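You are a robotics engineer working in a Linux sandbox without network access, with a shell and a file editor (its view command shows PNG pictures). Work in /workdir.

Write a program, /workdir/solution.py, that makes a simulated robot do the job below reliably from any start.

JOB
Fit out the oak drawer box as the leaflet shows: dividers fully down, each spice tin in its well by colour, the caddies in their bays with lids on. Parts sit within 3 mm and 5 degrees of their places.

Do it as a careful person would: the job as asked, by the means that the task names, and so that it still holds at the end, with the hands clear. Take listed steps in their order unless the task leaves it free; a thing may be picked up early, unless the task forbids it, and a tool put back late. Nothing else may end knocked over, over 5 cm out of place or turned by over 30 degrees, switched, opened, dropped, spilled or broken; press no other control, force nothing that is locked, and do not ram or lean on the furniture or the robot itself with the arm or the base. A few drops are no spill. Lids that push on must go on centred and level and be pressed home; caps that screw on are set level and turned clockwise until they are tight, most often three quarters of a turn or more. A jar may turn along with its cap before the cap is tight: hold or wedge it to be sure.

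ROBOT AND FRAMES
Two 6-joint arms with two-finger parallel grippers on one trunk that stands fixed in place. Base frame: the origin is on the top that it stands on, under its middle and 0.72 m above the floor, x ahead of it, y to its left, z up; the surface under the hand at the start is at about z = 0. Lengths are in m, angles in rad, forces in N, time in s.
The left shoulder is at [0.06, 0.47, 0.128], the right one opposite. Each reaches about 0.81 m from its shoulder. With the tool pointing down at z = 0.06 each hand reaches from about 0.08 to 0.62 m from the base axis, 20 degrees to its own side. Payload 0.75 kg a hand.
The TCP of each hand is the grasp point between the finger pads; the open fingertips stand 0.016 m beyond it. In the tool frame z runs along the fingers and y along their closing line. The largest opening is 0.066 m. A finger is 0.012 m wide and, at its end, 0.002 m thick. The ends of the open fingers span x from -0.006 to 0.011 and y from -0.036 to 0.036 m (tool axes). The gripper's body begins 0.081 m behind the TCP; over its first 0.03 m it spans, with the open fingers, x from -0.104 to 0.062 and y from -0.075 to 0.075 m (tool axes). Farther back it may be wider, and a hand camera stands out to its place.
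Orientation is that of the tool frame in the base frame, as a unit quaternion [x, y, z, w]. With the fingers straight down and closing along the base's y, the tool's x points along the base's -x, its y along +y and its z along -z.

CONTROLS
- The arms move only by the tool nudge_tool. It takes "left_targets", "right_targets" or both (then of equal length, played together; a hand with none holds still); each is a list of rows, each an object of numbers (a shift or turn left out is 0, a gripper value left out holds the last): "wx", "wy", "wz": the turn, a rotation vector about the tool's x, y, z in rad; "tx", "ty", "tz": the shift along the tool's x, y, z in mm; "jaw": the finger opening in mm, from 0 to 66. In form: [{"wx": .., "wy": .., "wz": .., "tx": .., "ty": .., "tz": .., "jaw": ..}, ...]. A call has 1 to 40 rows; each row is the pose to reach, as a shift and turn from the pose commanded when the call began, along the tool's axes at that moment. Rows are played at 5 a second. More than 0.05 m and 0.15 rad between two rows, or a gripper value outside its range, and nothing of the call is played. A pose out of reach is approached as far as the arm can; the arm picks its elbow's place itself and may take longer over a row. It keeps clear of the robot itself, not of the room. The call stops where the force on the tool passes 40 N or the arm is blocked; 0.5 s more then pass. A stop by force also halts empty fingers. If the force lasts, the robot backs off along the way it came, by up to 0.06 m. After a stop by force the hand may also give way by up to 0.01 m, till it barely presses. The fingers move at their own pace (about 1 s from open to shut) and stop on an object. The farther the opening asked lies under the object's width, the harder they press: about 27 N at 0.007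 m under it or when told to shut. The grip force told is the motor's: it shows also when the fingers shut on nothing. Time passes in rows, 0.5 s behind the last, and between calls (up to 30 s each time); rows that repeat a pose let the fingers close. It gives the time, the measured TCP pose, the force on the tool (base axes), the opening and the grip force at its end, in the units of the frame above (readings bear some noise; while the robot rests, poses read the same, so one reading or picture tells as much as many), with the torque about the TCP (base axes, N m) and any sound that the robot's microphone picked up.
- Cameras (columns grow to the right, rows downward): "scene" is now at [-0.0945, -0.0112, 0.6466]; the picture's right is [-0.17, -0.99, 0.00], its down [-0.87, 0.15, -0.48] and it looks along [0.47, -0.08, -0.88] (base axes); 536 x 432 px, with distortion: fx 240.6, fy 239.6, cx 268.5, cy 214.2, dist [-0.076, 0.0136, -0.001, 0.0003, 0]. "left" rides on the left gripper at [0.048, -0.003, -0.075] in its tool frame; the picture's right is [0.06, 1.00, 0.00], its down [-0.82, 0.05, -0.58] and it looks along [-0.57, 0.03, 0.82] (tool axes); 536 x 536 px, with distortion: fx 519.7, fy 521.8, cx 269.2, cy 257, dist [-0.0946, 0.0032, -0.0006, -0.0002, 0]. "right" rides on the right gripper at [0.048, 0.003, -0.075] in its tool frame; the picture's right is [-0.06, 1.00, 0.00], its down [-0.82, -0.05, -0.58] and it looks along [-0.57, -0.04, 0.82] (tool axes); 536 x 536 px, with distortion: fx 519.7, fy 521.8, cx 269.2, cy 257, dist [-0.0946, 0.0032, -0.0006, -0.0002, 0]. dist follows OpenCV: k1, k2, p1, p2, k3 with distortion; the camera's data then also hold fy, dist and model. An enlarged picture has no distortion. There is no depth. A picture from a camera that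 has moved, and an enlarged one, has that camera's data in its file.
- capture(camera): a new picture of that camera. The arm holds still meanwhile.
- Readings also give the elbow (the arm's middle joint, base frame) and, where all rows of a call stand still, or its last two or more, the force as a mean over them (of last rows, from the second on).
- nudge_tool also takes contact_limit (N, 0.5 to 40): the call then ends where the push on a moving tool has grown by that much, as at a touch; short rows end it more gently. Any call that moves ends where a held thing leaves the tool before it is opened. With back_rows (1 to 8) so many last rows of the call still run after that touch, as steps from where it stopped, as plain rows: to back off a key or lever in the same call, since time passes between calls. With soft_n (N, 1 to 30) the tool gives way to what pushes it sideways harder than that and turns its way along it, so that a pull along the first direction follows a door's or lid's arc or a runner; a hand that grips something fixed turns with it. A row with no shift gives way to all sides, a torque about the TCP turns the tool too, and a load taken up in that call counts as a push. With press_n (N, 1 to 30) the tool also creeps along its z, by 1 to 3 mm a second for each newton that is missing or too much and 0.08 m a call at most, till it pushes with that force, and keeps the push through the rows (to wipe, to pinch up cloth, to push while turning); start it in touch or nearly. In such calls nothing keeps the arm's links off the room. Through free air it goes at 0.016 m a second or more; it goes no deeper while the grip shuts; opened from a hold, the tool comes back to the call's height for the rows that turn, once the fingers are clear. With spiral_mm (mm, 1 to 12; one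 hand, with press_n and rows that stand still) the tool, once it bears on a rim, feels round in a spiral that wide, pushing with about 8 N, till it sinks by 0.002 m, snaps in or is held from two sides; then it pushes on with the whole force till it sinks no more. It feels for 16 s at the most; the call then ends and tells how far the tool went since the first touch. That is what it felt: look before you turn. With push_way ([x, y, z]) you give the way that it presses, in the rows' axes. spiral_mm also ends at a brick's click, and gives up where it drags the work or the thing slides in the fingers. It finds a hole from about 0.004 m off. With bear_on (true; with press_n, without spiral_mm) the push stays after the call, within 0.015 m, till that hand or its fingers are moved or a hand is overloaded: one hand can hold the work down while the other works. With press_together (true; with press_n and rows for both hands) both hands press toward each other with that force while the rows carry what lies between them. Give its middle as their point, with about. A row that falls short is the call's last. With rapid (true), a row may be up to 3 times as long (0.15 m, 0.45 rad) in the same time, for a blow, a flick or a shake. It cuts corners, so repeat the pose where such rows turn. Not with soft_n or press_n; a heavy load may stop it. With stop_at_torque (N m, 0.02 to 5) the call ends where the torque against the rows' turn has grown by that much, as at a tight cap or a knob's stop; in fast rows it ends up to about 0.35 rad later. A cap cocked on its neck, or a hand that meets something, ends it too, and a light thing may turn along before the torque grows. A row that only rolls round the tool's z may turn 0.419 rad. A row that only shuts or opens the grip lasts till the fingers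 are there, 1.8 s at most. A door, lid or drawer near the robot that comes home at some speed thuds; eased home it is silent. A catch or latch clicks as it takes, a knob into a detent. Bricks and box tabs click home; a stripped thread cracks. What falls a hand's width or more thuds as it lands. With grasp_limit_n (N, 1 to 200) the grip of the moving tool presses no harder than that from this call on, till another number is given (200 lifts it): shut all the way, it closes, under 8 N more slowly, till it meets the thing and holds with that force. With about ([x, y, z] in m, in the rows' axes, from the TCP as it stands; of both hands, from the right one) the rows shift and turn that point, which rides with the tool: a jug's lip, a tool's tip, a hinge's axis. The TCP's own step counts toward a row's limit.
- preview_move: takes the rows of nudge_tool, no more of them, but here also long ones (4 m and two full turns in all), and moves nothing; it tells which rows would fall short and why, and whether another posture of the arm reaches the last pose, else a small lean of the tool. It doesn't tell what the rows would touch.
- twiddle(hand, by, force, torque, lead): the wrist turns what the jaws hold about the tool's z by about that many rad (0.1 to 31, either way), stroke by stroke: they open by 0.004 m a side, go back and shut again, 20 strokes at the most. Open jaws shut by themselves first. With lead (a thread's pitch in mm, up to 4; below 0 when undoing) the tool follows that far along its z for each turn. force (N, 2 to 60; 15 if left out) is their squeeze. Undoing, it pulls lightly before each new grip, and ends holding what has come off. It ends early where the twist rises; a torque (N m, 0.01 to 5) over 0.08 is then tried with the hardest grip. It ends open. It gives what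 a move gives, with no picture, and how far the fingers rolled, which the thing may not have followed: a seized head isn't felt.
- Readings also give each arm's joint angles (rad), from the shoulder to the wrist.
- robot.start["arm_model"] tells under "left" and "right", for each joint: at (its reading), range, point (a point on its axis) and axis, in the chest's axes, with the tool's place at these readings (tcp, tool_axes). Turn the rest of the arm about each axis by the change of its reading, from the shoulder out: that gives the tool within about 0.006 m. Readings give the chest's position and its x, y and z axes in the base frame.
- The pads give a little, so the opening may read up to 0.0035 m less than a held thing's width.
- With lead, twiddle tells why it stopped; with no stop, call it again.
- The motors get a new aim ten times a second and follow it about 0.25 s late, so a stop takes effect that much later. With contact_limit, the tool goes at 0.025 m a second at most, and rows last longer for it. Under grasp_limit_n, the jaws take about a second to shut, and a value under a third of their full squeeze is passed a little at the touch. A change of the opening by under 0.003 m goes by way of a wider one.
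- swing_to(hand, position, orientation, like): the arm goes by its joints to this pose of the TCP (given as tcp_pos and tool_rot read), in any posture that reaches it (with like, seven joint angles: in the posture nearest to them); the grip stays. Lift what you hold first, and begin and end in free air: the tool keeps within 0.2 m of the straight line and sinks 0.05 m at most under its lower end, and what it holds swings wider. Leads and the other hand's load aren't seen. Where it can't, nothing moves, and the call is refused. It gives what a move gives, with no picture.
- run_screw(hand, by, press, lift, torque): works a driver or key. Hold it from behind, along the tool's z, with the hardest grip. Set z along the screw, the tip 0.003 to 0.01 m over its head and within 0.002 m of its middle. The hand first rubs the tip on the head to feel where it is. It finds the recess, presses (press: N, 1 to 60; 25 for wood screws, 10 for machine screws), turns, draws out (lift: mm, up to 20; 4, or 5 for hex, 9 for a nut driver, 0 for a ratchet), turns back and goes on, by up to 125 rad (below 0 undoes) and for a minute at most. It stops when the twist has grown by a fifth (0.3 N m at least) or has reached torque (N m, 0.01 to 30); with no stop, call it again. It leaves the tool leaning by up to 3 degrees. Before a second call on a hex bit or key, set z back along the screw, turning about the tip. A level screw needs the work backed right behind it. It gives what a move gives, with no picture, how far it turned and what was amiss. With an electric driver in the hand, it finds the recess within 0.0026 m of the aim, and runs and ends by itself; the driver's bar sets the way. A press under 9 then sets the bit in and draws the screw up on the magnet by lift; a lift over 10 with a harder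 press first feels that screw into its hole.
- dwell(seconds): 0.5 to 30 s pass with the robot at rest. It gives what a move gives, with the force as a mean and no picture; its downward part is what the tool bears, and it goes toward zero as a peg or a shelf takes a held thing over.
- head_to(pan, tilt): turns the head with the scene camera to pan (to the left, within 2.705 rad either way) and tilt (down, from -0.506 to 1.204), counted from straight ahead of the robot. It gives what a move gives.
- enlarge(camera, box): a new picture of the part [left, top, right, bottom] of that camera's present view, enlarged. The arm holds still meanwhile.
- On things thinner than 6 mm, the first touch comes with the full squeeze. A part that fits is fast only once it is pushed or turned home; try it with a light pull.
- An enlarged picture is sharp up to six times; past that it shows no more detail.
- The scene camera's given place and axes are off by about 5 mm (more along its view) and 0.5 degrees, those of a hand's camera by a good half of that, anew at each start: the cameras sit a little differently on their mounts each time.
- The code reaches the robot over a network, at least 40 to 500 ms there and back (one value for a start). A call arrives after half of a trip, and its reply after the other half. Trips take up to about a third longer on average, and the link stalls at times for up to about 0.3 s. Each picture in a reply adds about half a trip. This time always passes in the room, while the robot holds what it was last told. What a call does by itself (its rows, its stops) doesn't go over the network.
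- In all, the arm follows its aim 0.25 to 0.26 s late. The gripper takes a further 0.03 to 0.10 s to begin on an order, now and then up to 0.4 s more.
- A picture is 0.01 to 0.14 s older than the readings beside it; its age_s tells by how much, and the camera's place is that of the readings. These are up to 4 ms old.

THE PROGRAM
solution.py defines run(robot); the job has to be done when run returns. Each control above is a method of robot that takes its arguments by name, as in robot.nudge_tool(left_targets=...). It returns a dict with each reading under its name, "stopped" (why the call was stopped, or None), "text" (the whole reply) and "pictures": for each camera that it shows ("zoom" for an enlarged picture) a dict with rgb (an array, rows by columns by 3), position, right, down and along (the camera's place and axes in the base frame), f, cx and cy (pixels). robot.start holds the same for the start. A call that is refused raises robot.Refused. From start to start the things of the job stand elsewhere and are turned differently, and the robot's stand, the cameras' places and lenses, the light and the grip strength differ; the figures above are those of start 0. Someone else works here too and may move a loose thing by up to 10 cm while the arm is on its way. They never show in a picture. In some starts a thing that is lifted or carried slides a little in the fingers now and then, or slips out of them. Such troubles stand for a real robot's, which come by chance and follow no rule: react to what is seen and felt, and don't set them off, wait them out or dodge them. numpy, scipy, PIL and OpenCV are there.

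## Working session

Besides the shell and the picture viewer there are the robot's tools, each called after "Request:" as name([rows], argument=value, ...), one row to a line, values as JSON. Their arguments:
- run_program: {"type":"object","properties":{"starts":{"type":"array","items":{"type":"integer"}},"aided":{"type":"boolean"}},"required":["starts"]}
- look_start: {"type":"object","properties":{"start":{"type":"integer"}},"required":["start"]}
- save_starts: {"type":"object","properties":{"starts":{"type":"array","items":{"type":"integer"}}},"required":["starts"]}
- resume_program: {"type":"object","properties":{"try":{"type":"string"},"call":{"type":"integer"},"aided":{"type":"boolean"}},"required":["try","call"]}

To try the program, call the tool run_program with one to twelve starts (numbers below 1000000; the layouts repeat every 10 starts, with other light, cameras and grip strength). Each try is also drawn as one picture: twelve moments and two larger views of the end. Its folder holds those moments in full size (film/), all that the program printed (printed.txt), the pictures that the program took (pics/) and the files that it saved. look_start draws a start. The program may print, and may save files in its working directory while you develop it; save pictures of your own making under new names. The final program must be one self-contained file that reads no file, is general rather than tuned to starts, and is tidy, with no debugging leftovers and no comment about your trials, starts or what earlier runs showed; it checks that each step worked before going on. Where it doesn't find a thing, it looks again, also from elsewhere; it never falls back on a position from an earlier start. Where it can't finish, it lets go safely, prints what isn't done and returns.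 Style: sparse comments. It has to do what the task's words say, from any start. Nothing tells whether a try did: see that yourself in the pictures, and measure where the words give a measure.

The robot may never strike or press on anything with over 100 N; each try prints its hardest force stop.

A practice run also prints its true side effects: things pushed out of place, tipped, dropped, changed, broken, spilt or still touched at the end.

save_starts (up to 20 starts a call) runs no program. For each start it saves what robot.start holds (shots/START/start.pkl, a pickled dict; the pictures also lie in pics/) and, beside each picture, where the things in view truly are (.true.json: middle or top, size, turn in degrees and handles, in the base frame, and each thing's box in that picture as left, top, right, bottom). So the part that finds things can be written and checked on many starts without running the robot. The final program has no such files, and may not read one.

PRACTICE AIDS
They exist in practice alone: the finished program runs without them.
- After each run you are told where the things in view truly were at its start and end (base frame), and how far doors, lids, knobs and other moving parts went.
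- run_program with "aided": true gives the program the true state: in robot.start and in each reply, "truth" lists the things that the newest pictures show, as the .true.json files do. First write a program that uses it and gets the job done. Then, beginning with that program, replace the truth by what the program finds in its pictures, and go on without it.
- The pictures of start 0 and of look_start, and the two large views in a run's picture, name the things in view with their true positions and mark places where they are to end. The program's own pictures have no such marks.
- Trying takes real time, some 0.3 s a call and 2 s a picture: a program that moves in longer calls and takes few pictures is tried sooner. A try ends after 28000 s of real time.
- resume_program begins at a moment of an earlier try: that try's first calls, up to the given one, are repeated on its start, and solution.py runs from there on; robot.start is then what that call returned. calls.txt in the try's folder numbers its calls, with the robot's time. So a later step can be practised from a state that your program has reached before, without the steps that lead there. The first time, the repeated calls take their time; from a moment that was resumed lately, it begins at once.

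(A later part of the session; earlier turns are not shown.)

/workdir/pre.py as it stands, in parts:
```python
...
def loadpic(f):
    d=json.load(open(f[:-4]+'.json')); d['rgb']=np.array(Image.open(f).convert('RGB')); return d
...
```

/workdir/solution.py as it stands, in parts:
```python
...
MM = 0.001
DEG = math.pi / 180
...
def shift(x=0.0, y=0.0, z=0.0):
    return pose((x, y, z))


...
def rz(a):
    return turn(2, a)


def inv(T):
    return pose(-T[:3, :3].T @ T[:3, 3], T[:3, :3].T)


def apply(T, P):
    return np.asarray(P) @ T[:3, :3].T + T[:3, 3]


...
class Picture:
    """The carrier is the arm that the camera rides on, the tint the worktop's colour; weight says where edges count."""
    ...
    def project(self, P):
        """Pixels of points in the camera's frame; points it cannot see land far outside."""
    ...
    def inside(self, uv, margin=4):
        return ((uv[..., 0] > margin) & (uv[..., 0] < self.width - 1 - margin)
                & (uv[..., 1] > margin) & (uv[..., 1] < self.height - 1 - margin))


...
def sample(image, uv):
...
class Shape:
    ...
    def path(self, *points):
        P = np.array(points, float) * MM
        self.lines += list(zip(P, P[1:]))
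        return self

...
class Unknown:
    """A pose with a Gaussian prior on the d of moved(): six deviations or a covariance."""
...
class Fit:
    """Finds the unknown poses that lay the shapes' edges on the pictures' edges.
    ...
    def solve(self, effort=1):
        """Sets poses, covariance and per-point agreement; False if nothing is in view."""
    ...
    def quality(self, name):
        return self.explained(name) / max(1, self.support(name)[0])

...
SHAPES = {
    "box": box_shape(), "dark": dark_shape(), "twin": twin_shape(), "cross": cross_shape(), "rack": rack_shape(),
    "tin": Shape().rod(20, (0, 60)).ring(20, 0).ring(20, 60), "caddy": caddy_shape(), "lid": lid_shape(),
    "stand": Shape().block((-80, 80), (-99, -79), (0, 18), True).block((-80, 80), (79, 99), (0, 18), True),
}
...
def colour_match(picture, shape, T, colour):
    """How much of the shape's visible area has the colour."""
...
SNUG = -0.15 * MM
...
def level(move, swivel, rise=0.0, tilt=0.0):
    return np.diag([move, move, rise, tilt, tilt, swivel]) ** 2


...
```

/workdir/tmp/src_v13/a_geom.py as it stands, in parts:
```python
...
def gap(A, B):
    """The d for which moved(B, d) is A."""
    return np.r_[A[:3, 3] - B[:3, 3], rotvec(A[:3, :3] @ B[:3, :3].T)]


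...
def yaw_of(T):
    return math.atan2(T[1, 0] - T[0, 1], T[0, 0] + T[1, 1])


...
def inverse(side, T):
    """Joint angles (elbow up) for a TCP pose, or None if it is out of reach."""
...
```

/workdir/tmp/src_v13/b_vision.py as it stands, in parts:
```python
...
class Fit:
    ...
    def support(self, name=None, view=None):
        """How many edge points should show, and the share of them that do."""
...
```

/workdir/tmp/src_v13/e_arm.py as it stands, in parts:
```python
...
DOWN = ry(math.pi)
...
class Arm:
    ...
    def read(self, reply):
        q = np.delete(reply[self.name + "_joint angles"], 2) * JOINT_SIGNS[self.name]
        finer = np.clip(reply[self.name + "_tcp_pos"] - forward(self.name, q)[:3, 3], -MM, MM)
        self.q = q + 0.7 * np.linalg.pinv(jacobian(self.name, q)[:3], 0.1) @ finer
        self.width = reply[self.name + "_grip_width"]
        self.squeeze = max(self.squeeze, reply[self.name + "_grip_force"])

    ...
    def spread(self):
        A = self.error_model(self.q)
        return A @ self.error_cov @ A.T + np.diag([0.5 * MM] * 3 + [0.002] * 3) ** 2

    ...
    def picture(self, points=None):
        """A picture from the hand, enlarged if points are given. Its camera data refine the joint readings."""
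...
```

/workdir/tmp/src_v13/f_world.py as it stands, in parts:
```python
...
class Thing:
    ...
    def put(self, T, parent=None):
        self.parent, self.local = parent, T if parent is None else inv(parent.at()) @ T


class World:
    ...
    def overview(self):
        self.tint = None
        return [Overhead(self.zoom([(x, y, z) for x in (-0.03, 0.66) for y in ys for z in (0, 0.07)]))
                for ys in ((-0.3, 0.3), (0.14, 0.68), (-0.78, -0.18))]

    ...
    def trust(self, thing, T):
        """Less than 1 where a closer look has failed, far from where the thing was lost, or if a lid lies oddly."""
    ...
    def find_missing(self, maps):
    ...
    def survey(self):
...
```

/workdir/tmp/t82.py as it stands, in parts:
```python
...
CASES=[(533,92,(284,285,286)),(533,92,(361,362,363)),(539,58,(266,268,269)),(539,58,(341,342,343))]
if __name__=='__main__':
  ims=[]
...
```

```bash
cd /workdir && sed -n 140,290p src/h_job.py; grep -n "COLOURS" -A6 src/c_parts.py | head -30; grep -n "class Picture" -A45 src/b_vision.py; grep -n "def quality" -B12 -A14 src/b_vision.py
```

```text
        bearing = math.atan2(*(centre - SHOULDER[arm.name])[1::-1])
        for lean, distance in ((0, 0.3), (0.1, 0.32), (0.2, 0.34), (0.3, 0.4)):
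            for angle in (swivel, swivel / 2):
                R = rz(bearing + arm.outward * angle) @ DOWN @ ry(-pitch - lean)
                H = shift(*centre) @ R @ pose(-distance * arm.camera[:3, 2] - arm.camera[:3, 3])
                H = raised(H, max(0.0, 0.13 - H[2, 3]))
                if strain(arm, H) < 0.3 and POLE.distance(apply(H, hand_points(OPEN))).min() > 0.03:
                    return H
        return None

    def visit(self, arm, H, jaw=None):
        """Goes to a viewpoint and tells whether the arm got there."""
        try:
            self.travel(arm, H, jaw)
        except Trouble as trouble:
            print(f"{arm.name} arm: {trouble}")
            return False
        return True

    def calibrate(self, arm):
        """Finds where the hand camera sits and how the joints are off, from a few views of the box."""
        shots = []
        for swivel, pitch, jaw in ((-0.6, 0.3, OPEN), (0.0, 0.1, 0.05), (0.6, 0.3, OPEN)):
            H = self.vantage(arm, swivel, pitch)
            if H is not None and self.visit(arm, H, jaw):
                shots.append((arm.picture(), arm.q, arm.width))
        arm.grip(0.0, 3)  # tells how hard the fingers can squeeze
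        self.park(arm)
        shots.append((arm.picture(), arm.q, arm.width))

        def fingers(width):
            return lambda p: [("finger", FINGERS[k], inv(p["camera"]) @ shift(y=k * width / 2), SNUG) for k in (-1, 1)]

        fit = Fit({"camera": Unknown(arm.camera, [2 * MM] * 3 + [0.004] * 3)}, [(p, fingers(w)) for p, _, w in shots])
        if fit.solve(2):
            arm.camera = fit.poses["camera"]
        good = 0
        for picture, arm.q, arm.width in shots:
            fit = self.world.fit([picture], {arm: arm.spread()}, 3 if good else 8)
            if fit and fit.support()[1] > 0.55:
                self.world.accept(fit)
                good += 1
        return good >= 2

    def look_around(self):
        """Looks for missing things through the hand cameras, and from the head with the arms elsewhere."""
        world = self.world
        for bearing, radius in ((-75, 0.28), (-35, 0.26), (5, 0.2), (35, 0.2)):
            for arm in world.arms:
                if any(t.local is None for t in world.parts if t not in world.dividers) and not world.held(arm):
                    H = shift(*SHOULDER[arm.name][:2], 0.26) @ rz(arm.outward * bearing * DEG) @ shift(radius) @ DOWN
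                    if self.visit(arm, inboard(arm, H)):
                        world.find_missing([Overhead(arm.picture())])
                        world.find_missing(world.overview())
        for arm in world.arms:
            self.park(arm)

    def aim(self, arm, thing):
        """Makes sure through the hand camera that the thing lies as planned, and where exactly."""
        world, planned = self.world, thing.at()
        views = [arm.picture()]
        if thing.ways:
            views.append(world.zoom(corners(thing.shape, planned, 0.02)))
            world.tell_way_up(thing, views)
        fit = world.fit(views, {thing: thing.spread, **world.surroundings(thing, planned, views)}, 2)
        if not fit or fit.quality(thing.name) < (0.33 if thing.troubles else 0.42):
            world.refuted.append((thing.kind, planned))
            raise Lost("it is not where it was")
        others = [t.name for t in world.neighbours(thing, planned)]
        if thing.troubles % 2 == 0 and any(fit.support(name)[0] > 40 and fit.quality(name) < 0.25 for name in others):
            raise Trouble("something near it has moved")
        world.accept(fit)
        if apart(thing.at(), planned)[1] > 0.3:
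            raise Trouble("it lies another way up")

    def pick(self, arm, thing, grasp):
        self.world.before = self.world.snapshot()
        height = max(0.03, (0.112 if upright(thing.at()) else 0.1) - (thing.at() @ grasp.T)[2, 3])
        view = before_grip(thing.at(), grasp, height)
        aside = inboard(arm, shift(*(view[:3, :3] @ (0.025, 0, -0.03))[:2]) @ view)
        easy = (strain(arm, aside) < strain(arm, view) + 0.5
                and clearance(BODY_POINTS, aside, self.world.fixtures) > 0.02)
        view = aside if easy and upright(thing.at()) else view
        thing.missed.append(thing.at() @ grasp.T)
        self.travel(arm, view, OPEN)
        self.aim(arm, thing)
        if thing.origin is None or (thing.parent is None and thing not in self.world.dividers):
            thing.origin = thing.at()
        above, near, H = [before_grip(thing.at(), grasp, h) for h in (height, 0.03, 0)]
        arm.follow(line(arm.at(), above) + line(above, near), grasp.wide)
        arm.settle(near, FINGERTIP, 2 * MM)
        arm.follow(line(near, H, 0.008))
        self.close(arm, thing, grasp)
        thing.missed.clear()

    def close(self, arm, thing, grasp):
        T = thing.at()
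        if apart(arm.at(), T @ grasp.T)[0] > 7 * MM:
            raise Trouble("the fingers met something")
        arm.settle(T @ grasp.T, FINGERTIP, 1.2 * MM, 3)
        arm.grip(max(0.0, grasp.width - 12 * MM), 3)
        if not grasp.holds(arm):
            raise Trouble("the grip missed")
        d = gap(inv(arm.at()) @ T @ grasp.T, np.eye(4)) * (1, 0, 1, 0, 1, 0)
        thing.grasp, thing.failures = copy.copy(grasp), 0
        thing.grasp.T, thing.grasp.give = grasp.T @ grasp.give, np.eye(4)
        thing.parent, thing.local = arm, moved(np.eye(4), d) @ inv(thing.grasp.T)

    def measure(self, arm, thing, place):
        """Finds hand, held part and box in new pictures of all three cameras; gives these, or None if it cannot."""
        world, other = self.world, self.world.other(arm)
        if arm.width < thing.grasp.width and not thing.grasp.holds(arm):
            raise Dropped("it has left the fingers")
        area = np.r_[corners(thing.shape, thing.at(), 0.04), corners(thing.shape, place, 0.04)]
        close_by = apart(other.at(), thing.at())[0] < 0.2
        views = [arm.picture(), world.zoom(area), other.picture(None if close_by else area)]
        before, best, bar = thing.local, None, 0.33
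        for attempt, (slid, pushed, effort) in enumerate(((1, 1, 3), (4, 16, 10), (2, 4, 6))):
            if attempt == 2:
                pads = shift(PAD_X, 0, 0.6 * TIP)
                seeds = [pads @ shift(z=slide) @ ry(pitch * DEG) @ rz(yaw * DEG) @ inv(pads) @ before
                         for pitch in range(-45, 46, 15) for slide in (-0.007, 0, 0.007) for yaw in (-12, 0, 12)]
                world.best_pose(thing, views[:2], seeds, lambda t: hinged(IN_HAND * 3, t))
            spreads = {arm: arm.spread(), other: other.spread(), thing: hinged(IN_HAND * slid, thing),
                       self.box: level(0.3 * MM * pushed, 0.002 * pushed)}
            if thing.host in world.parts:
                if thing.failures:  # the rack or caddy may be anywhere within its play
                    thing.host.local = thing.host.seat
                spreads[thing.host] = level((0.9 if thing.failures else 0.4) * MM, 0.004)
            fit = world.fit(views, spreads, effort)
            if fit and fit.quality(thing.name) > bar and (fit.support("box")[0] < 60 or fit.quality("box") > 0.45):
                best, bar = fit, fit.quality(thing.name) + 0.05
                if bar > 0.55:
                    break
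        thing.local = before
        if best:
            world.accept(best)
            thing.grasp.T = inv(thing.local)
        return best and views

    def sight(self, arm, thing, place):
        views, seen = self.measure(arm, thing, place), thing.local
        if not views:
            thing.failures += 1
            raise Trouble("lost sight of it or of the box")
        if thing.ways and thing in self.world.dividers:
            self.world.tell_way_up(thing, views)
            if apart(thing.local, seen)[1] > 1:
                thing.grasp.T = inv(thing.local)
                raise Trouble("it is held another way up")
            thing.local = seen
102:TIN_COLOURS = ("black", "white", "green", "yellow", "red")
103-
104-# Places in the box's frame, as the leaflet shows them.
105-BAYS = [shift(x * MM, 72.75 * MM, FLOOR * MM) for x in (-99.75, -33.25, 33.25)]
106-PLACES = {
107-    "dark": [shift(GROOVES[2] * MM, 0, FLOOR * MM)],
108-    "twin": [shift(-33.25 * MM, SLOT_Y * MM, FLOOR * MM) @ rz(-math.pi / 2)],
--
116:COLOURS = {
117-    "oak": ((0.07, -0.12, -0.25), (0.10, 0.14, 0.60)), "brown": ((0.10, 0.04, -0.95), (0.09, 0.12, 0.40)),
118-    "black": ((-0.11, 0.20, -0.95), (0.09, 0.14, 0.40)), "white": ((-0.13, 0.19, 0.30), (0.09, 0.12, 0.35)),
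119-    "green": ((-0.52, -0.18, -0.55), (0.20, 0.20, 0.50)), "yellow": ((0.07, -0.82, -0.12), (0.15, 0.28, 0.50)),
120-    "red": ((0.68, 0.14, -0.60), (0.28, 0.20, 0.50)),
121-}
122-
5:class Picture:
6-    """The carrier is the arm that the camera rides on, the tint the worktop's colour; weight says where edges count."""
7-
8-    def __init__(self, data, carrier=None):
9-        self.rgb = np.ascontiguousarray(data["rgb"], np.uint8)
10-        self.height, self.width = self.rgb.shape[:2]
11-        u, _, v = np.linalg.svd(np.c_[data["right"], data["down"], data["along"]])
12-        self.cam = pose(data["position"], u @ v)
13-        self.focal = np.array([data["f"], data.get("fy", data["f"])], float)
14-        self.centre = np.array([data["cx"], data["cy"]], float) - 0.5
15-        self.dist = np.asarray(data.get("dist", np.zeros(5)), float)
16-        self.log = np.log(cv2.GaussianBlur(self.rgb.astype(np.float32), (0, 0), 0.7) + 14)
17-        self.carrier, self.tint = carrier, np.median(self.log[::3, ::3].reshape(-1, 3), 0)
18-        self.weight = np.ones(self.rgb.shape[:2], np.float32)
19-
20-    def project(self, P):
21-        """Pixels of points in the camera's frame; points it cannot see land far outside."""
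22-        z = np.maximum(P[..., 2], 1e-3)
23-        x, y = P[..., 0] / z, P[..., 1] / z
24-        if self.dist.any():
25-            k1, k2, p1, p2, _ = self.dist
26-            x, y = np.clip(x, -9, 9), np.clip(y, -9, 9)
27-            r = np.minimum(x * x + y * y, 3.0)
28-            k = 1 + r * (k1 + k2 * r)
29-            x, y = x * k + 2 * p1 * x * y + p2 * (r + 2 * x * x), y * k + p1 * (r + 2 * y * y) + 2 * p2 * x * y
30-        return np.stack([x, y], -1) * self.focal + self.centre
31-
32-    def rays(self, uv):
33-        K = np.array([[self.focal[0], 0, self.centre[0]], [0, self.focal[1], self.centre[1]], [0, 0, 1]])
34-        xy = cv2.undistortPoints(np.asarray(uv, float).reshape(-1, 1, 2), K, self.dist)[:, 0]
35-        return np.c_[xy, np.ones(len(xy))]
36-
37-    def inside(self, uv, margin=4):
38-        return ((uv[..., 0] > margin) & (uv[..., 0] < self.width - 1 - margin)
39-                & (uv[..., 1] > margin) & (uv[..., 1] < self.height - 1 - margin))
40-
41-
42-def enlarged(robot, camera, wide, points):
43-    """A new picture of the part of a camera's wide view that holds the points (camera's frame)."""
44-    uv = wide.project(points)
45-    frame = np.array([wide.width, wide.height], float)
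46-    size = frame * np.clip((np.ptp(uv, axis=0) / frame).max(), 1 / 6, 0.98)
47-    low = np.clip((uv.min(0) + uv.max(0) - size) / 2, 0, frame - size - 1e-3)
48-    return Picture(robot.enlarge(camera=camera, box=np.r_[low, low + size].tolist())["pictures"]["zoom"], wide.carrier)
49-
50-
348-            return False
349-        self.poses = self.at(self.u)
350-        cov = np.linalg.inv(self.curvature[0])
351-        self.cov = {k: x.root @ cov[self.span[k], self.span[k]] @ x.root.T for k, x in self.unknowns.items()}
352-        miss, plain, close = [x[0] for x in self.match(self.u[None], 1.0)]
353-        self.agrees, self.merit = (np.abs(miss) < 1.6) & (plain > 0.1), plain * close
354-        return True
355-
356-    def explained(self, name):
357-        """Summed plainness and closeness of a shape's edges; unlike the mean, it gains nothing by hiding faint ones."""
358-        return float(self.merit[self.names == name].sum())
359-
360:    def quality(self, name):
361-        return self.explained(name) / max(1, self.support(name)[0])
362-
363-    def support(self, name=None, view=None):
364-        """How many edge points should show, and the share of them that do."""
365-        pick = np.ones(len(self.J), bool)
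366-        if name is not None:
367-            pick &= self.names == name
368-        if view is not None:
369-            pick &= self.view == view
370-        return int(pick.sum()), float(self.agrees[pick].mean()) if pick.any() else 0.0
```

```bash
cd /workdir && python - <<'E'
from PIL import Image
d='runs/050_start754/pics/'
names=['005_zoom','007_zoom','017_zoom','018_zoom','019_zoom','020_zoom']
W=Image.new('RGB',(1608,900))
for i,n in enumerate(names):
    im=Image.open(d+n+'.png').convert('RGB'); print(n,im.size)
    im.thumbnail((536,450)); W.paste(im,((i%3)*536,(i//3)*450))
W.save('tmp/a.png')
E
cat runs/050_start754/pics/007_zoom.json; grep -ln "class Replay\|class Fake" tmp/*.py *.py
```

```text
005_zoom (536, 434)
007_zoom (536, 434)
017_zoom (536, 434)
018_zoom (536, 434)
019_zoom (536, 434)
020_zoom (536, 434)
{"position": [-0.0898, -0.0056, 0.6506], "right": [-0.0806, -0.9967, 0.0], "down": [-0.8481, 0.0686, -0.5253], "along": [0.5236, -0.0423, -0.8509], "f": 430.8, "cx": -13.1, "cy": 201.7, "age_s": 0.049}tmp/t15.py
pre.py
```

View /workdir/tmp/a.png

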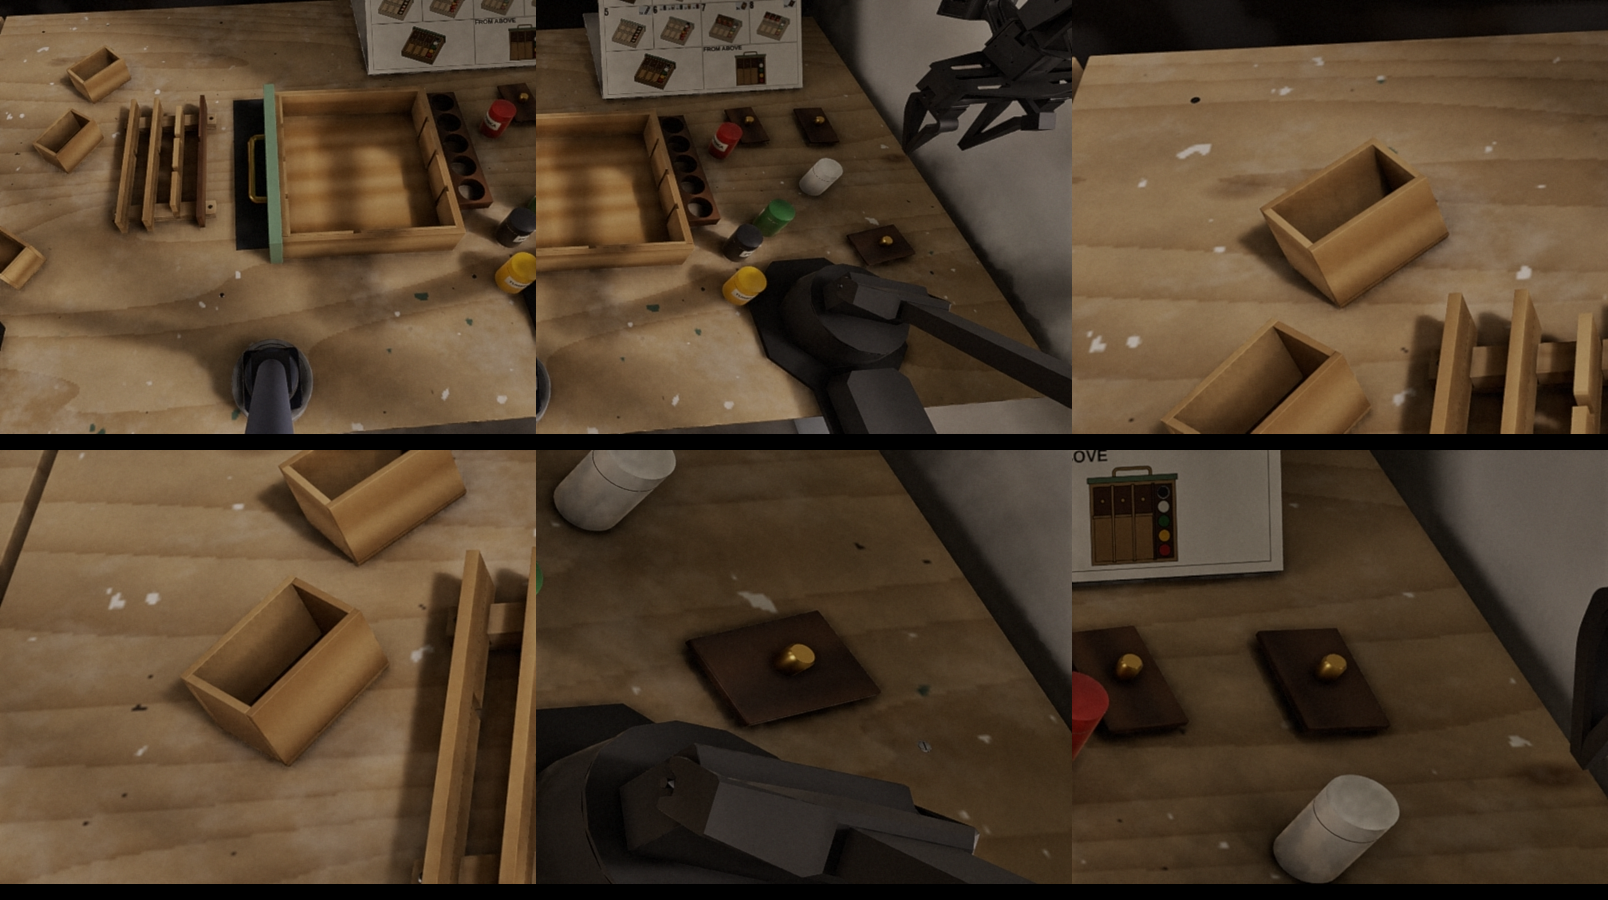

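```bash
cd /workdir && export OMP_NUM_THREADS=1 && cat > tmp/t100.py <<'E'
import sys, json, numpy as np
sys.path.insert(0,'.')
from PIL import Image
import solution as S
from solution import *
def load(d,n):
    j=json.load(open(d+n+'.json')); j['rgb']=np.array(Image.open(d+n+'.png').convert('RGB')); return Picture(j)
d='runs/050_start754/pics/'
first=load(d,'005_zoom'); print('tint',first.tint)
for n in ['007_zoom','019_zoom','020_zoom','021_zoom']:
    p=load(d,n); own=p.tint; print(n,'own',own)
    for x,y,a in [(0.448,-0.486,-86),(0.438,-0.621,-91)]:
        T=shift(x,y)@rz(a*DEG)
        if not p.inside(p.project(apply(inv(p.cam),T[:3,3]))): continue
        back=inv(p.cam)
        fit=Fit({'l':Unknown(T,level(6*MM,0.07,0.5*MM))},[(p,lambda q:[('l',SHAPES['lid'],back@q['l'],SNUG)])])
        fit.solve(3); T=fit.poses['l']
        p.tint=first.tint; a=colour_match(p,SHAPES['lid'],T,'brown')
        p.tint=own; b=colour_match(p,SHAPES['lid'],T,'brown')
        uv=p.project(apply(back@T,np.array([[0.015,0.03,0.008],[-0.015,-0.03,0.008]])))
        L=sample(p.log,uv)-first.tint
        print('  ',x,y,'quality %.2f tone global %.2f own %.2f'%(fit.quality('l'),a,b), np.c_[L[:,0]-L[:,1],L[:,2]-L[:,1],L.mean(1)].round(2).tolist())
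E
python tmp/t100.py; cat pre.py | head -60; sed -n 1,50p tmp/t15.py
```

```text
tint [4.800247  4.574548  4.2294507]
007_zoom own [4.448744  4.2260423 3.9180977]
   0.448 -0.486 quality 0.51 tone global 0.52 own 0.58 [[0.10000000149011612, 0.05999999865889549, -1.090000033378601], [0.14000000059604645, 0.05999999865889549, -1.0499999523162842]]
   0.438 -0.621 quality 0.56 tone global 0.49 own 0.69 [[0.07000000029802322, 0.05999999865889549, -1.0700000524520874], [0.05999999865889549, 0.1899999976158142, -1.2899999618530273]]
019_zoom own [4.321336 4.088103 3.773758]
020_zoom own [4.4064426 4.1714387 3.8179202]
   0.448 -0.486 quality 0.52 tone global 0.63 own 0.50 [[0.11999999731779099, 0.05999999865889549, -0.9900000095367432], [0.14000000059604645, 0.019999999552965164, -0.9399999976158142]]
   0.438 -0.621 quality 0.66 tone global 0.67 own 0.58 [[0.07999999821186066, 0.07999999821186066, -0.9200000166893005], [0.029999999329447746, 0.12999999523162842, -1.190000057220459]]
021_zoom own [4.459817  4.2252173 3.8941994]
   0.448 -0.486 quality 0.52 tone global 0.60 own 0.54 [[0.10000000149011612, 0.029999999329447746, -1.0], [0.15000000596046448, 0.0, -0.9399999976158142]]
   0.438 -0.621 quality 0.72 tone global 0.67 own 0.64 [[0.10000000149011612, 0.03999999910593033, -0.949999988079071], [0.019999999552965164, 0.11999999731779099, -1.1299999952316284]]
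import glob as _g
for _f in sorted(_g.glob('/workdir/src/*.py'))+['/workdir/dev.py']: exec(compile(open(_f).read(),_f,'exec'))
def kind_of(n): return {'oak drawer box':'box','dark grooved divider':'dark','twin slot divider':'twin','cross divider':'cross','dark spice rack':'rack','oak caddy':'caddy','caddy lid':'lid'}.get(n,'tin')
def tpose(t):
    k=kind_of(t['name']); T=shift(*t['centre'][:2],t['foot_top_z'][0])@rz(t['yaw']*DEG)
    return T@shift(0,-.025) if k=='box' else T@rz(-math.pi/2) if k=='twin' else T
class FakeRobot: start=pickle.load(open('/workdir/shots/0/start.pkl','rb'))
def unpic(d,N={}):
    p=Picture(dict(rgb=cv2.imdecode(d['png'],1),position=d['cam'][:3,3],right=d['cam'][:3,0],down=d['cam'][:3,1],along=d['cam'][:3,2],f=d['focal'][0],fy=d['focal'][1],cx=d['centre'][0]+.5,cy=d['centre'][1]+.5,dist=d['dist']),N.get(d.get('carrier'))); p.tint=d.get('tint',p.tint); return p
def replay(run,n):
    st,views,spreads,effort,truth=pickle.load(open(glob.glob(f'/workdir/runs/{run}/f{n:03d}.pkl')[0],'rb'))
    w=World(FakeRobot()); N={x.name:x for x in w.arms+[w.box,w.stand]+w.parts}; w.N=N; w.tint=st['tint']; w.truth=truth
    w.head=Picture(FakeRobot.start['pictures']['scene']); w.head.cam=st['head']
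    for k,(p,l,d,h,s,o) in st['things'].items(): t=N[k]; t.parent=N.get(p); t.local=l; t.done=d; t.host=N.get(h); t.seat=s; t.origin=o
    for k,d in st['arms'].items(): N[k].__dict__.update(d)
    return w,[unpic(v,N) for v in views],{N[k]:s for k,s in spreads.items()},effort
from PIL import Image
def loadpic(f):
    d=json.load(open(f[:-4]+'.json')); d['rgb']=np.array(Image.open(f).convert('RGB')); return d
class SceneRobot(FakeRobot):
    """serves scene zooms by re-projecting the first pictures of a run"""
    def __init__(s,run,upto=12):
        fs=sorted(glob.glob(f'/workdir/runs/{run}/pics/0[0-3]*.png')); s.scene=loadpic([f for f in fs if 'scene' in f][1])
        stop=min([i for i,f in enumerate(fs) if i>2 and ('left' in f or 'right' in f)]+[99])
        s.z=[d for d in map(loadpic,[f for f in fs[:stop] if 'zoom' in f]) if np.allclose(d['position'],s.scene['position'],atol=.002)]
    def head_to(s,**k): pass
    def capture(s,camera): return dict(pictures=dict(scene=s.scene))
    def enlarge(s,camera,box):
        W=Picture(s.scene); k=536/(box[2]-box[0]); c=W.rays([((box[0]+box[2])/2,(box[1]+box[3])/2)])[0]
        d=dict(s.scene); d.pop('dist',0); d.pop('fy',0); d['f']=f=W.focal[0]*k; d['cx']=268-c[0]*f; d['cy']=216-c[1]*f
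        u,v=np.meshgrid(np.arange(536)+.5,np.arange(432)+.5); R=np.dstack([(u-d['cx'])/f,(v-d['cy'])/f,1+0*u]); im=np.zeros((432,536,3),np.uint8)
        for z in [s.scene]+sorted(s.z,key=lambda z:-abs(math.log(z['f']/f))):
            P=Picture(z); uv=P.project(R@(P.cam[:3,:3].T@W.cam[:3,:3]).T); m=P.inside(uv,0)
            if z is s.scene or m.mean()>.6: im[m]=sample(P.rgb,uv)[m]
        d['rgb']=im; return dict(pictures=dict(zoom=d))
def layout_truth(s):
    out=[]
    for f in glob.glob(f'/workdir/shots/{s%10}/pics/*true.json')+glob.glob(f'/workdir/shots/{s%10+10}/pics/*true.json'):
        for t in json.load(open(f))['things']:
            if all(np.linalg.norm(np.subtract(t['centre'],o['centre']))>.005 for o in out): out.append(t)
    return out
def survey_runs():
    d={}
    for r in sorted(glob.glob('/workdir/runs/*')):
        r=r.split('/')[-1]
        if int(r[:3])>=7 and not 10<=int(r[:3])<=15: d[int(r.split('start')[1])]=r
    return d
def load_drop(run,k):
    d=pickle.load(open(f'/workdir/runs/{run}/d{k}.pkl','rb')); st=d['state']
    w=World(FakeRobot()); N={x.name:x for x in w.arms+[w.box,w.stand]+w.parts}; w.N=N; w.tint=st['tint']
    w.head=Picture(FakeRobot.start['pictures']['scene']); w.head.cam=st['head']; w.head_fix=d['fix']
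    for k,(p,l,dn,h,s,o) in st['things'].items(): t=N[k]; t.parent=N.get(p); t.local=l; t.done=dn; t.host=N.get(h); t.seat=s; t.origin=o
    for k,x in st['arms'].items(): N[k].__dict__.update(x)
    for k in('maps','views','close'): d[k]=[unpic(v,N) for v in d[k]]
    return w,N[d['name']],d
class DropRobot(FakeRobot):
    """serves zooms by re-projecting the stored pictures of a drop"""
    def __init__(s,w,d): s.w=w; s.d=d
    def wide(s,maps):
        w=s.w; o=dict(FakeRobot.start['pictures']['scene']); cam=inv(w.head_fix)@w.head.cam
exec(open('/workdir/pre.py').read())
class Fake:
    def __init__(s,L): s.L=L; s.start=pickle.load(open('shots/0/start.pkl','rb')); s.n=0
    def head_to(s,**k): pass
    def capture(s,camera): return {'pictures':{'scene':s.L['scene']}}
    def enlarge(s,**k): s.n+=1; return {'pictures':{'zoom':s.L['mlrmmmm'[s.n-1]]}}
old=World.find_loose
def fl(self,maps,things):
    old(self,maps,things); R.append(things[0].name[:3]+':'+','.join(f'{x[0]*100:.0f}' for x in self.rated[:len(things)+1+(len(things)>1)]))
World.find_loose=fl
for s in map(int,sys.argv[1:]):
    L=pickle.load(open(f'runs/007_start{s}/log.pkl','rb')); w=World(Fake(L)); R=[]
    for a,y in zip(w.arms,(.52,-.52)): a.q=inverse(a.name,shift(.2,y,.28)@DOWN)
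    t0=time.time()
    try: w.survey()
    except Trouble as e: print(s,e); continue
    o=[]
    for t in sorted(L['truth'],key=lambda t:t['name']):
        k=kind_of(t['name']); T=tpose(t)
        c=[x for x in w.things() if x.kind==k and (k!='tin' or x.colour in t['name'])]
        if not c: o.append(k+':MISSING'); continue
        x=min(c,key=lambda x:apart(x.at(),T)[0]); d=gap(x.at(),T)
        if k in('cross','twin'): continue
        o.append(f"{k[:3]}({d[0]*1e3:.0f},{d[1]*1e3:.0f}"+(')' if k=='tin' else f",{wrap(yaw_of(x.at())-yaw_of(T),math.pi*(2 if k in('box','dark') else 1))/DEG:.0f})"))
    print(s,round(time.time()-t0),' '.join(o)); print('    ',' '.join(R))
    pickle.dump({t.name:t.at() for t in w.things()},open(f'tmp/world{s%10}.pkl','wb'))
```

```bash
cd /workdir && export OMP_NUM_THREADS=1 && cat > tmp/t101.py <<'E'
exec(open('/workdir/pre.py').read())
class Seq(FakeRobot):
    def __init__(s,run):
        fs=sorted(glob.glob(f'/workdir/runs/{run}/pics/*.png')); s.scene=[f for f in fs if 'scene' in f][1]; s.z=[f for f in fs if 'zoom' in f]
    def head_to(s,**k): pass
    def capture(s,camera): return dict(pictures=dict(scene=loadpic(s.scene)))
    def enlarge(s,camera,box): s.last=s.z.pop(0); return dict(pictures=dict(zoom=loadpic(s.last)))
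def rate(self, thing, T, picture, spread=standing):
    T0=T
    thing.put(T)
    fit = self.fit([picture], {thing: spread(thing)})
    thing.local = None
    if fit is None:
        return 0.0, T
    T = fit.poses[thing.name]
    tone = colour_match(picture, thing.shape, T, thing.colour)
    in_view = min(1.0, fit.support(thing.name)[0] / (0.025 * picture.focal[0]))
    sc=fit.quality(thing.name) * in_view * min(1.0, tone / 0.35) * self.trust(thing, T)
    if thing.kind=='lid' and sc>0.1: print(thing.name, self.robot.last[-12:], 'f %.0f'%picture.focal[0], T[:3,3].round(3), round(yaw_of(T)/DEG), 'q %.2f n %d inview %.2f tone %.2f trust %.2f'%(fit.quality(thing.name),fit.support(thing.name)[0],in_view,tone,self.trust(thing,T)))
    return sc, T
World.rate=rate
if __name__=='__main__':
  for run in sys.argv[1:]:
    w=World(Seq(run))
    for a,y in zip(w.arms,(.517,-.517)): a.q=inverse(a.name,shift(.2,y,.26)@DOWN)
    w.survey()
    print(run,[t.name for t in w.parts if t.local is None], gap(w.head_fix,np.eye(4)).round(4))
E
python tmp/t101.py 050_start754 043_start644
```

```text
lid 1 018_zoom.png f 431 [ 0.61 -0.34  0.  ] 60 q 0.42 n 25 inview 1.00 tone 0.41 trust 1.00
lid 1 018_zoom.png f 431 [ 0.59 -0.55 -0.  ] 74 q 0.50 n 25 inview 1.00 tone 0.36 trust 1.00
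lid 1 018_zoom.png f 431 [ 0.17 -0.61 -0.  ] 8 q 0.68 n 19 inview 1.00 tone 0.64 trust 1.00
lid 1 018_zoom.png f 431 [ 0.42 -0.62 -0.  ] 89 q 0.39 n 31 inview 1.00 tone 0.45 trust 1.00
lid 1 018_zoom.png f 431 [ 0.17 -0.59  0.  ] 9 q 0.38 n 17 inview 1.00 tone 0.58 trust 1.00
lid 1 018_zoom.png f 431 [ 0.58 -0.54 -0.  ] 74 q 0.44 n 26 inview 1.00 tone 0.30 trust 1.00
lid 1 018_zoom.png f 431 [ 0.2  -0.34 -0.  ] 83 q 0.27 n 26 inview 1.00 tone 0.26 trust 1.00
lid 1 018_zoom.png f 431 [ 0.69 -0.73 -0.  ] 67 q 0.30 n 24 inview 1.00 tone 0.46 trust 1.00
lid 1 018_zoom.png f 431 [ 0.61 -0.55 -0.  ] 74 q 0.37 n 25 inview 1.00 tone 0.31 trust 1.00
lid 1 018_zoom.png f 431 [ 0.45 -0.5   0.  ] 90 q 0.28 n 30 inview 1.00 tone 0.54 trust 1.00
lid 1 018_zoom.png f 431 [ 0.71 -0.74  0.  ] 66 q 0.33 n 23 inview 1.00 tone 0.42 trust 1.00
lid 1 018_zoom.png f 431 [ 0.65 -0.72  0.  ] 67 q 0.33 n 25 inview 1.00 tone 0.47 trust 1.00
lid 1 018_zoom.png f 431 [ 0.4  -0.63  0.  ] 51 q 0.20 n 29 inview 1.00 tone 0.45 trust 1.00
lid 1 018_zoom.png f 431 [ 0.62 -0.36  0.  ] 150 q 0.28 n 27 inview 1.00 tone 0.35 trust 1.00
lid 1 018_zoom.png f 431 [ 0.43 -0.62 -0.  ] 90 q 0.53 n 30 inview 1.00 tone 0.50 trust 1.00
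lid 1 018_zoom.png f 431 [ 0.67 -0.72  0.  ] 67 q 0.36 n 24 inview 1.00 tone 0.49 trust 1.00
lid 1 018_zoom.png f 431 [ 0.17 -0.56 -0.  ] 173 q 0.16 n 18 inview 1.00 tone 0.44 trust 1.00
lid 1 019_zoom.png f 1205 [ 0.17 -0.61 -0.  ] 8 q 0.67 n 58 inview 1.00 tone 0.65 trust 1.00
lid 1 020_zoom.png f 1245 [ 0.43 -0.62 -0.  ] 88 q 0.60 n 87 inview 1.00 tone 0.67 trust 1.00
lid 1 021_zoom.png f 1279 [ 0.59 -0.55 -0.  ] 72 q 0.36 n 75 inview 1.00 tone 0.34 trust 1.00
lid 1 023_zoom.png f 1330 [ 0.61 -0.34 -0.  ] 59 q 0.37 n 77 inview 1.00 tone 0.39 trust 1.00
lid 1 024_zoom.png f 1279 [ 0.58 -0.54  0.  ] 72 q 0.35 n 76 inview 1.00 tone 0.28 trust 1.00
lid 1 025_zoom.png f 1227 [ 0.67 -0.73  0.  ] 68 q 0.20 n 67 inview 1.00 tone 0.43 trust 1.00
lid 1 026_zoom.png f 1224 [ 0.71 -0.74  0.  ] 67 q 0.23 n 67 inview 1.00 tone 0.40 trust 1.00
lid 1 027_zoom.png f 1228 [ 0.65 -0.72 -0.  ] 68 q 0.21 n 69 inview 1.00 tone 0.41 trust 1.00
lid 1 028_zoom.png f 1275 [ 0.61 -0.55 -0.  ] 75 q 0.25 n 74 inview 1.00 tone 0.30 trust 1.00
lid 1 029_zoom.png f 1226 [ 0.69 -0.73 -0.  ] 67 q 0.22 n 66 inview 1.00 tone 0.42 trust 1.00
lid 1 030_zoom.png f 1326 [ 0.61 -0.36 -0.  ] 149 q 0.29 n 81 inview 1.00 tone 0.31 trust 1.00
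lid 1 031_zoom.png f 1288 [ 0.45 -0.5  -0.  ] 93 q 0.22 n 87 inview 1.00 tone 0.59 trust 1.00
lid 1 032_zoom.png f 1321 [ 0.2  -0.33 -0.  ] 83 q 0.15 n 76 inview 1.00 tone 0.26 trust 1.00
050_start754 ['lid 1'] [-0.    0.    0.    0.01  0.    0.  ]
lid 1 020_zoom.png f 435 [ 0.44 -0.62  0.  ] 89 q 0.54 n 30 inview 1.00 tone 0.66 trust 1.00
lid 1 020_zoom.png f 435 [ 0.61 -0.34 -0.  ] 60 q 0.45 n 25 inview 1.00 tone 0.35 trust 1.00
lid 1 020_zoom.png f 435 [ 0.18 -0.61  0.  ] 9 q 0.71 n 21 inview 1.00 tone 0.63 trust 1.00
lid 1 020_zoom.png f 435 [ 0.6  -0.54  0.  ] 74 q 0.53 n 25 inview 1.00 tone 0.34 trust 1.00
lid 1 020_zoom.png f 435 [ 0.42 -0.6   0.  ] 77 q 0.29 n 30 inview 1.00 tone 0.53 trust 1.00
lid 1 020_zoom.png f 435 [ 0.45 -0.48 -0.  ] 96 q 0.53 n 27 inview 1.00 tone 0.61 trust 1.00
lid 1 020_zoom.png f 435 [ 0.17 -0.59 -0.  ] 9 q 0.28 n 19 inview 1.00 tone 0.50 trust 1.00
lid 1 020_zoom.png f 435 [ 0.41 -0.62 -0.  ] 3 q 0.41 n 31 inview 1.00 tone 0.51 trust 1.00
lid 1 020_zoom.png f 435 [ 0.17 -0.56  0.  ] 174 q 0.18 n 18 inview 1.00 tone 0.34 trust 1.00
lid 1 020_zoom.png f 435 [ 0.16 -0.6  -0.  ] 83 q 0.24 n 12 inview 1.00 tone 0.41 trust 1.00
lid 1 020_zoom.png f 435 [ 0.45 -0.62 -0.  ] 90 q 0.26 n 31 inview 1.00 tone 0.54 trust 1.00
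lid 1 020_zoom.png f 435 [ 0.43 -0.48 -0.  ] 89 q 0.39 n 25 inview 1.00 tone 0.53 trust 1.00
lid 1 020_zoom.png f 435 [ 0.62 -0.55 -0.  ] 74 q 0.33 n 25 inview 1.00 tone 0.31 trust 1.00
lid 1 020_zoom.png f 435 [ 0.71 -0.73 -0.  ] 67 q 0.33 n 25 inview 1.00 tone 0.28 trust 1.00
lid 1 020_zoom.png f 435 [ 0.2 -0.6  0. ] 15 q 0.27 n 27 inview 1.00 tone 0.45 trust 1.00
lid 1 020_zoom.png f 435 [ 0.4 -0.6 -0. ] 83 q 0.24 n 29 inview 1.00 tone 0.43 trust 1.00
lid 1 021_zoom.png f 1285 [ 0.18 -0.61 -0.  ] 9 q 0.69 n 63 inview 1.00 tone 0.57 trust 1.00
lid 1 023_zoom.png f 1324 [ 0.44 -0.62 -0.  ] 88 q 0.68 n 91 inview 1.00 tone 0.70 trust 1.00
lid 1 024_zoom.png f 1374 [ 0.45 -0.48 -0.  ] 94 q 0.61 n 80 inview 1.00 tone 0.63 trust 1.00
043_start644 [] [-0.   -0.    0.01 -0.01  0.01 -0.  ]
```

```bash
cd /workdir && python - <<'E'
import itertools
L=[l.split() for l in open('runs/050_start754/calls.txt')]
out=[]
for k,g in itertools.groupby(L,key=lambda x:x[3]):
    g=list(g); out.append(f"{g[0][0]}@{float(g[0][1]):.0f}:{k[:3]}"+(f"x{len(g)}" if len(g)>1 else ''))
print(' '.join(out[28:90])); print('...'); print(' '.join(out[-60:]))
E
ls runs/050_start754/pics | grep png | sed -n 43,130p | tr '\n' ' '; echo; ls runs/050_start754/pics | grep "left.png\|right.png\|scene.png" | tail -22 | tr '\n' ' '
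```

```text
61@81:cap 62@82:enlx13 75@90:nud 76@91:swi 77@91:cap 78@92:enlx11 89@100:nudx2 91@109:cap 92@118:nud 93@118:swi 94@119:cap 95@121:nudx6 101@135:swi 102@143:nudx2 104@145:swi 105@147:nud 106@147:cap 107@148:enl 108@148:cap 109@150:nudx9 118@174:swi 119@174:cap 120@174:enlx2 122@176:nudx3 125@181:cap 126@181:enlx2 128@185:nudx2 130@186:cap 131@187:enlx2 133@188:nudx5 138@201:enlx3 141@207:cap 142@214:nud 143@214:swi 144@215:cap 145@222:nud 146@222:enlx14 160@225:cap 161@230:enlx7 168@261:cap 169@268:nud 170@269:swi 171@269:cap 172@271:nudx5 177@289:swi 178@298:nudx2 180@300:swi 181@302:nud 182@302:cap 183@303:enl 184@303:cap 185@305:nudx9 194@331:swi 195@331:cap 196@331:enlx2 198@334:nudx3 201@338:cap 202@338:enlx2 204@340:nudx2 206@342:cap 207@342:enlx2 209@346:nud
...
609@1100:enlx2 611@1102:nudx5 616@1116:enlx3 619@1124:cap 620@1132:nud 621@1133:swi 622@1133:cap 623@1135:nudx5 628@1149:swi 629@1149:cap 630@1149:enlx2 632@1152:nudx6 638@1169:cap 639@1178:nudx2 641@1181:swi 642@1182:cap 643@1184:nudx4 647@1195:swi 648@1195:cap 649@1195:enlx2 651@1199:nudx7 658@1211:cap 659@1211:enlx2 661@1213:nudx4 665@1224:enlx17 682@1230:cap 683@1234:enlx11 694@1277:nud 695@1278:swi 696@1278:cap 697@1279:enlx13 710@1288:nud 711@1288:swi 712@1288:cap 713@1289:enlx13 726@1295:nud 727@1296:swi 728@1296:cap 729@1297:enlx13 742@1303:nud 743@1304:swi 744@1304:cap 745@1304:enlx13 758@1311:nud 759@1312:swi 760@1312:cap 761@1312:enlx13 774@1319:nud 775@1320:swi 776@1320:cap 777@1320:enlx13 790@1326:nud 791@1327:swi 792@1327:cap 793@1328:enlx13 806@1334:nud 807@1334:swi 808@1334:cap 809@1335:enlx13 822@1344:nudx2
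075_zoom.png 076_zoom.png 077_zoom.png 078_zoom.png 079_zoom.png 080_zoom.png 081_zoom.png 082_zoom.png 083_zoom.png 084_zoom.png 088_right.png 089_zoom.png 090_zoom.png 091_zoom.png 092_zoom.png 093_zoom.png 094_zoom.png 095_zoom.png 096_zoom.png 097_zoom.png 098_zoom.png 099_zoom.png 104_scene.png 108_left.png 123_left.png 124_zoom.png 125_right.png 138_right.png 139_zoom.png 140_zoom.png 145_right.png 146_zoom.png 147_zoom.png 151_right.png 152_zoom.png 153_zoom.png 160_zoom.png 161_zoom.png 162_zoom.png 163_scene.png 166_left.png 169_zoom.png 170_zoom.png 171_zoom.png 172_zoom.png 173_zoom.png 174_zoom.png 175_zoom.png 176_zoom.png 177_zoom.png 178_zoom.png 179_zoom.png 180_zoom.png 181_zoom.png 182_zoom.png 183_scene.png 184_zoom.png 185_zoom.png 186_zoom.png 188_zoom.png 189_zoom.png 190_zoom.png 191_zoom.png 192_scene.png 195_left.png 208_left.png 209_zoom.png 210_right.png 222_right.png 223_zoom.png 224_zoom.png 228_right.png 229_zoom.png 230_zoom.png 234_right.png 235_zoom.png 236_zoom.png 238_right.png 239_zoom.png 240_zoom.png 247_zoom.png 248_zoom.png 249_zoom.png 250_scene.png 253_left.png 260_left.png 261_zoom.png 262_zoom.png 
601_left.png 614_left.png 626_scene.png 630_left.png 637_left.png 647_left.png 659_scene.png 662_left.png 669_left.png 678_scene.png 682_right.png 688_right.png 698_right.png 722_scene.png 736_left.png 752_right.png 769_left.png 785_right.png 801_left.png 817_right.png 833_left.png 849_right.png 
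```

```bash
cd /workdir && export OMP_NUM_THREADS=1 && cat > tmp/t102.py <<'E'
__name__='x'
exec(open('/workdir/tmp/t101.py').read())
w=World(Seq('050_start754'))
for a,y in zip(w.arms,(.517,-.517)): a.q=inverse(a.name,shift(.2,y,.26)@DOWN)
import io,contextlib
with contextlib.redirect_stdout(io.StringIO()): w.survey()
w.robot.z=[f for f in w.robot.z if int(f[-12:-9])>=89]
w.find_missing(w.overview()); print(w.lids[0].local)
E
time python tmp/t102.py | grep -v "f 43"; python - <<'E'
from PIL import Image
d='runs/050_start754/pics/'
names=['088_right','099_zoom','098_zoom']
W=Image.new('RGB',(1608,536))
for i,n in enumerate(names):
    im=Image.open(d+n+'.png').convert('RGB'); W.paste(im,((i%3)*536,(i//3)*450))
W.save('tmp/a.png')
E
grep -n "def lid_shape" -A8 src/c_parts.py
```

```text
lid 1 091_zoom.png f 428 [ 0.61 -0.34  0.  ] 60 q 0.45 n 24 inview 1.00 tone 0.41 trust 1.00
lid 1 091_zoom.png f 428 [ 0.62 -0.35 -0.  ] 60 q 0.27 n 24 inview 1.00 tone 0.34 trust 1.00
lid 1 091_zoom.png f 428 [ 0.62 -0.36  0.  ] 149 q 0.25 n 26 inview 1.00 tone 0.35 trust 1.00
lid 1 091_zoom.png f 428 [ 0.61 -0.33  0.  ] 60 q 0.33 n 23 inview 1.00 tone 0.36 trust 1.00
lid 1 091_zoom.png f 428 [ 0.17 -0.33 -0.  ] 37 q 0.21 n 31 inview 1.00 tone 0.33 trust 1.00
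lid 1 091_zoom.png f 456 [ 0.35  0.07 -0.  ] 98 q 0.22 n 24 inview 1.00 tone 0.30 trust 1.00
lid 1 091_zoom.png f 428 [ 0.15 -0.33 -0.  ] 130 q 0.26 n 28 inview 1.00 tone 0.26 trust 1.00
lid 1 091_zoom.png f 428 [ 0.18 -0.34 -0.  ] 120 q 0.14 n 24 inview 1.00 tone 0.28 trust 1.00
lid 1 091_zoom.png f 456 [0.36 0.07 0.  ] 90 q 0.48 n 25 inview 1.00 tone 0.31 trust 1.00
lid 1 092_zoom.png f 1330 [ 0.61 -0.34  0.  ] 61 q 0.37 n 77 inview 1.00 tone 0.38 trust 1.00
lid 1 093_zoom.png f 1375 [ 0.36  0.07 -0.  ] 90 q 0.44 n 77 inview 1.00 tone 0.29 trust 1.00
lid 1 094_zoom.png f 1331 [ 0.61 -0.33 -0.  ] 57 q 0.35 n 77 inview 1.00 tone 0.35 trust 1.00
lid 1 095_zoom.png f 1326 [ 0.62 -0.34 -0.  ] 58 q 0.35 n 77 inview 1.00 tone 0.32 trust 1.00
lid 1 096_zoom.png f 1326 [ 0.61 -0.36 -0.  ] 149 q 0.28 n 81 inview 1.00 tone 0.31 trust 1.00
lid 1 097_zoom.png f 1317 [ 0.17 -0.33 -0.  ] 37 q 0.12 n 94 inview 1.00 tone 0.31 trust 1.00
lid 1 098_zoom.png f 1311 [ 0.15 -0.33 -0.  ] 131 q 0.22 n 100 inview 1.00 tone 0.24 trust 1.00
lid 1 099_zoom.png f 1379 [ 0.35  0.07 -0.  ] 90 q 0.48 n 78 inview 1.00 tone 0.31 trust 1.00
[[ 0.01 -1.    0.    0.35]
 [ 1.    0.01  0.    0.07]
 [ 0.    0.    1.   -0.  ]
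 [ 0.    0.    0.    1.  ]]
88:def lid_shape():
89-    s = Shape().block((-28, 28), (-44, 44), (6, 10.4), True).block((-22, 22), (-38, 38), (0, 6))
90-    return s.rod(7, (10.4, 25)).ring(6.5, 25.7)
91-
92-
93-SHAPES = {
94-    "box": box_shape(), "dark": dark_shape(), "twin": twin_shape(), "cross": cross_shape(), "rack": rack_shape(),
95-    "tin": Shape().rod(20, (0, 60)).ring(20, 0).ring(20, 60), "caddy": caddy_shape(), "lid": lid_shape(),
96-    "stand": Shape().block((-80, 80), (-99, -79), (0, 18), True).block((-80, 80), (79, 99), (0, 18), True),
real	0m11.826s
user	0m11.224s
sys	0m0.417s
```

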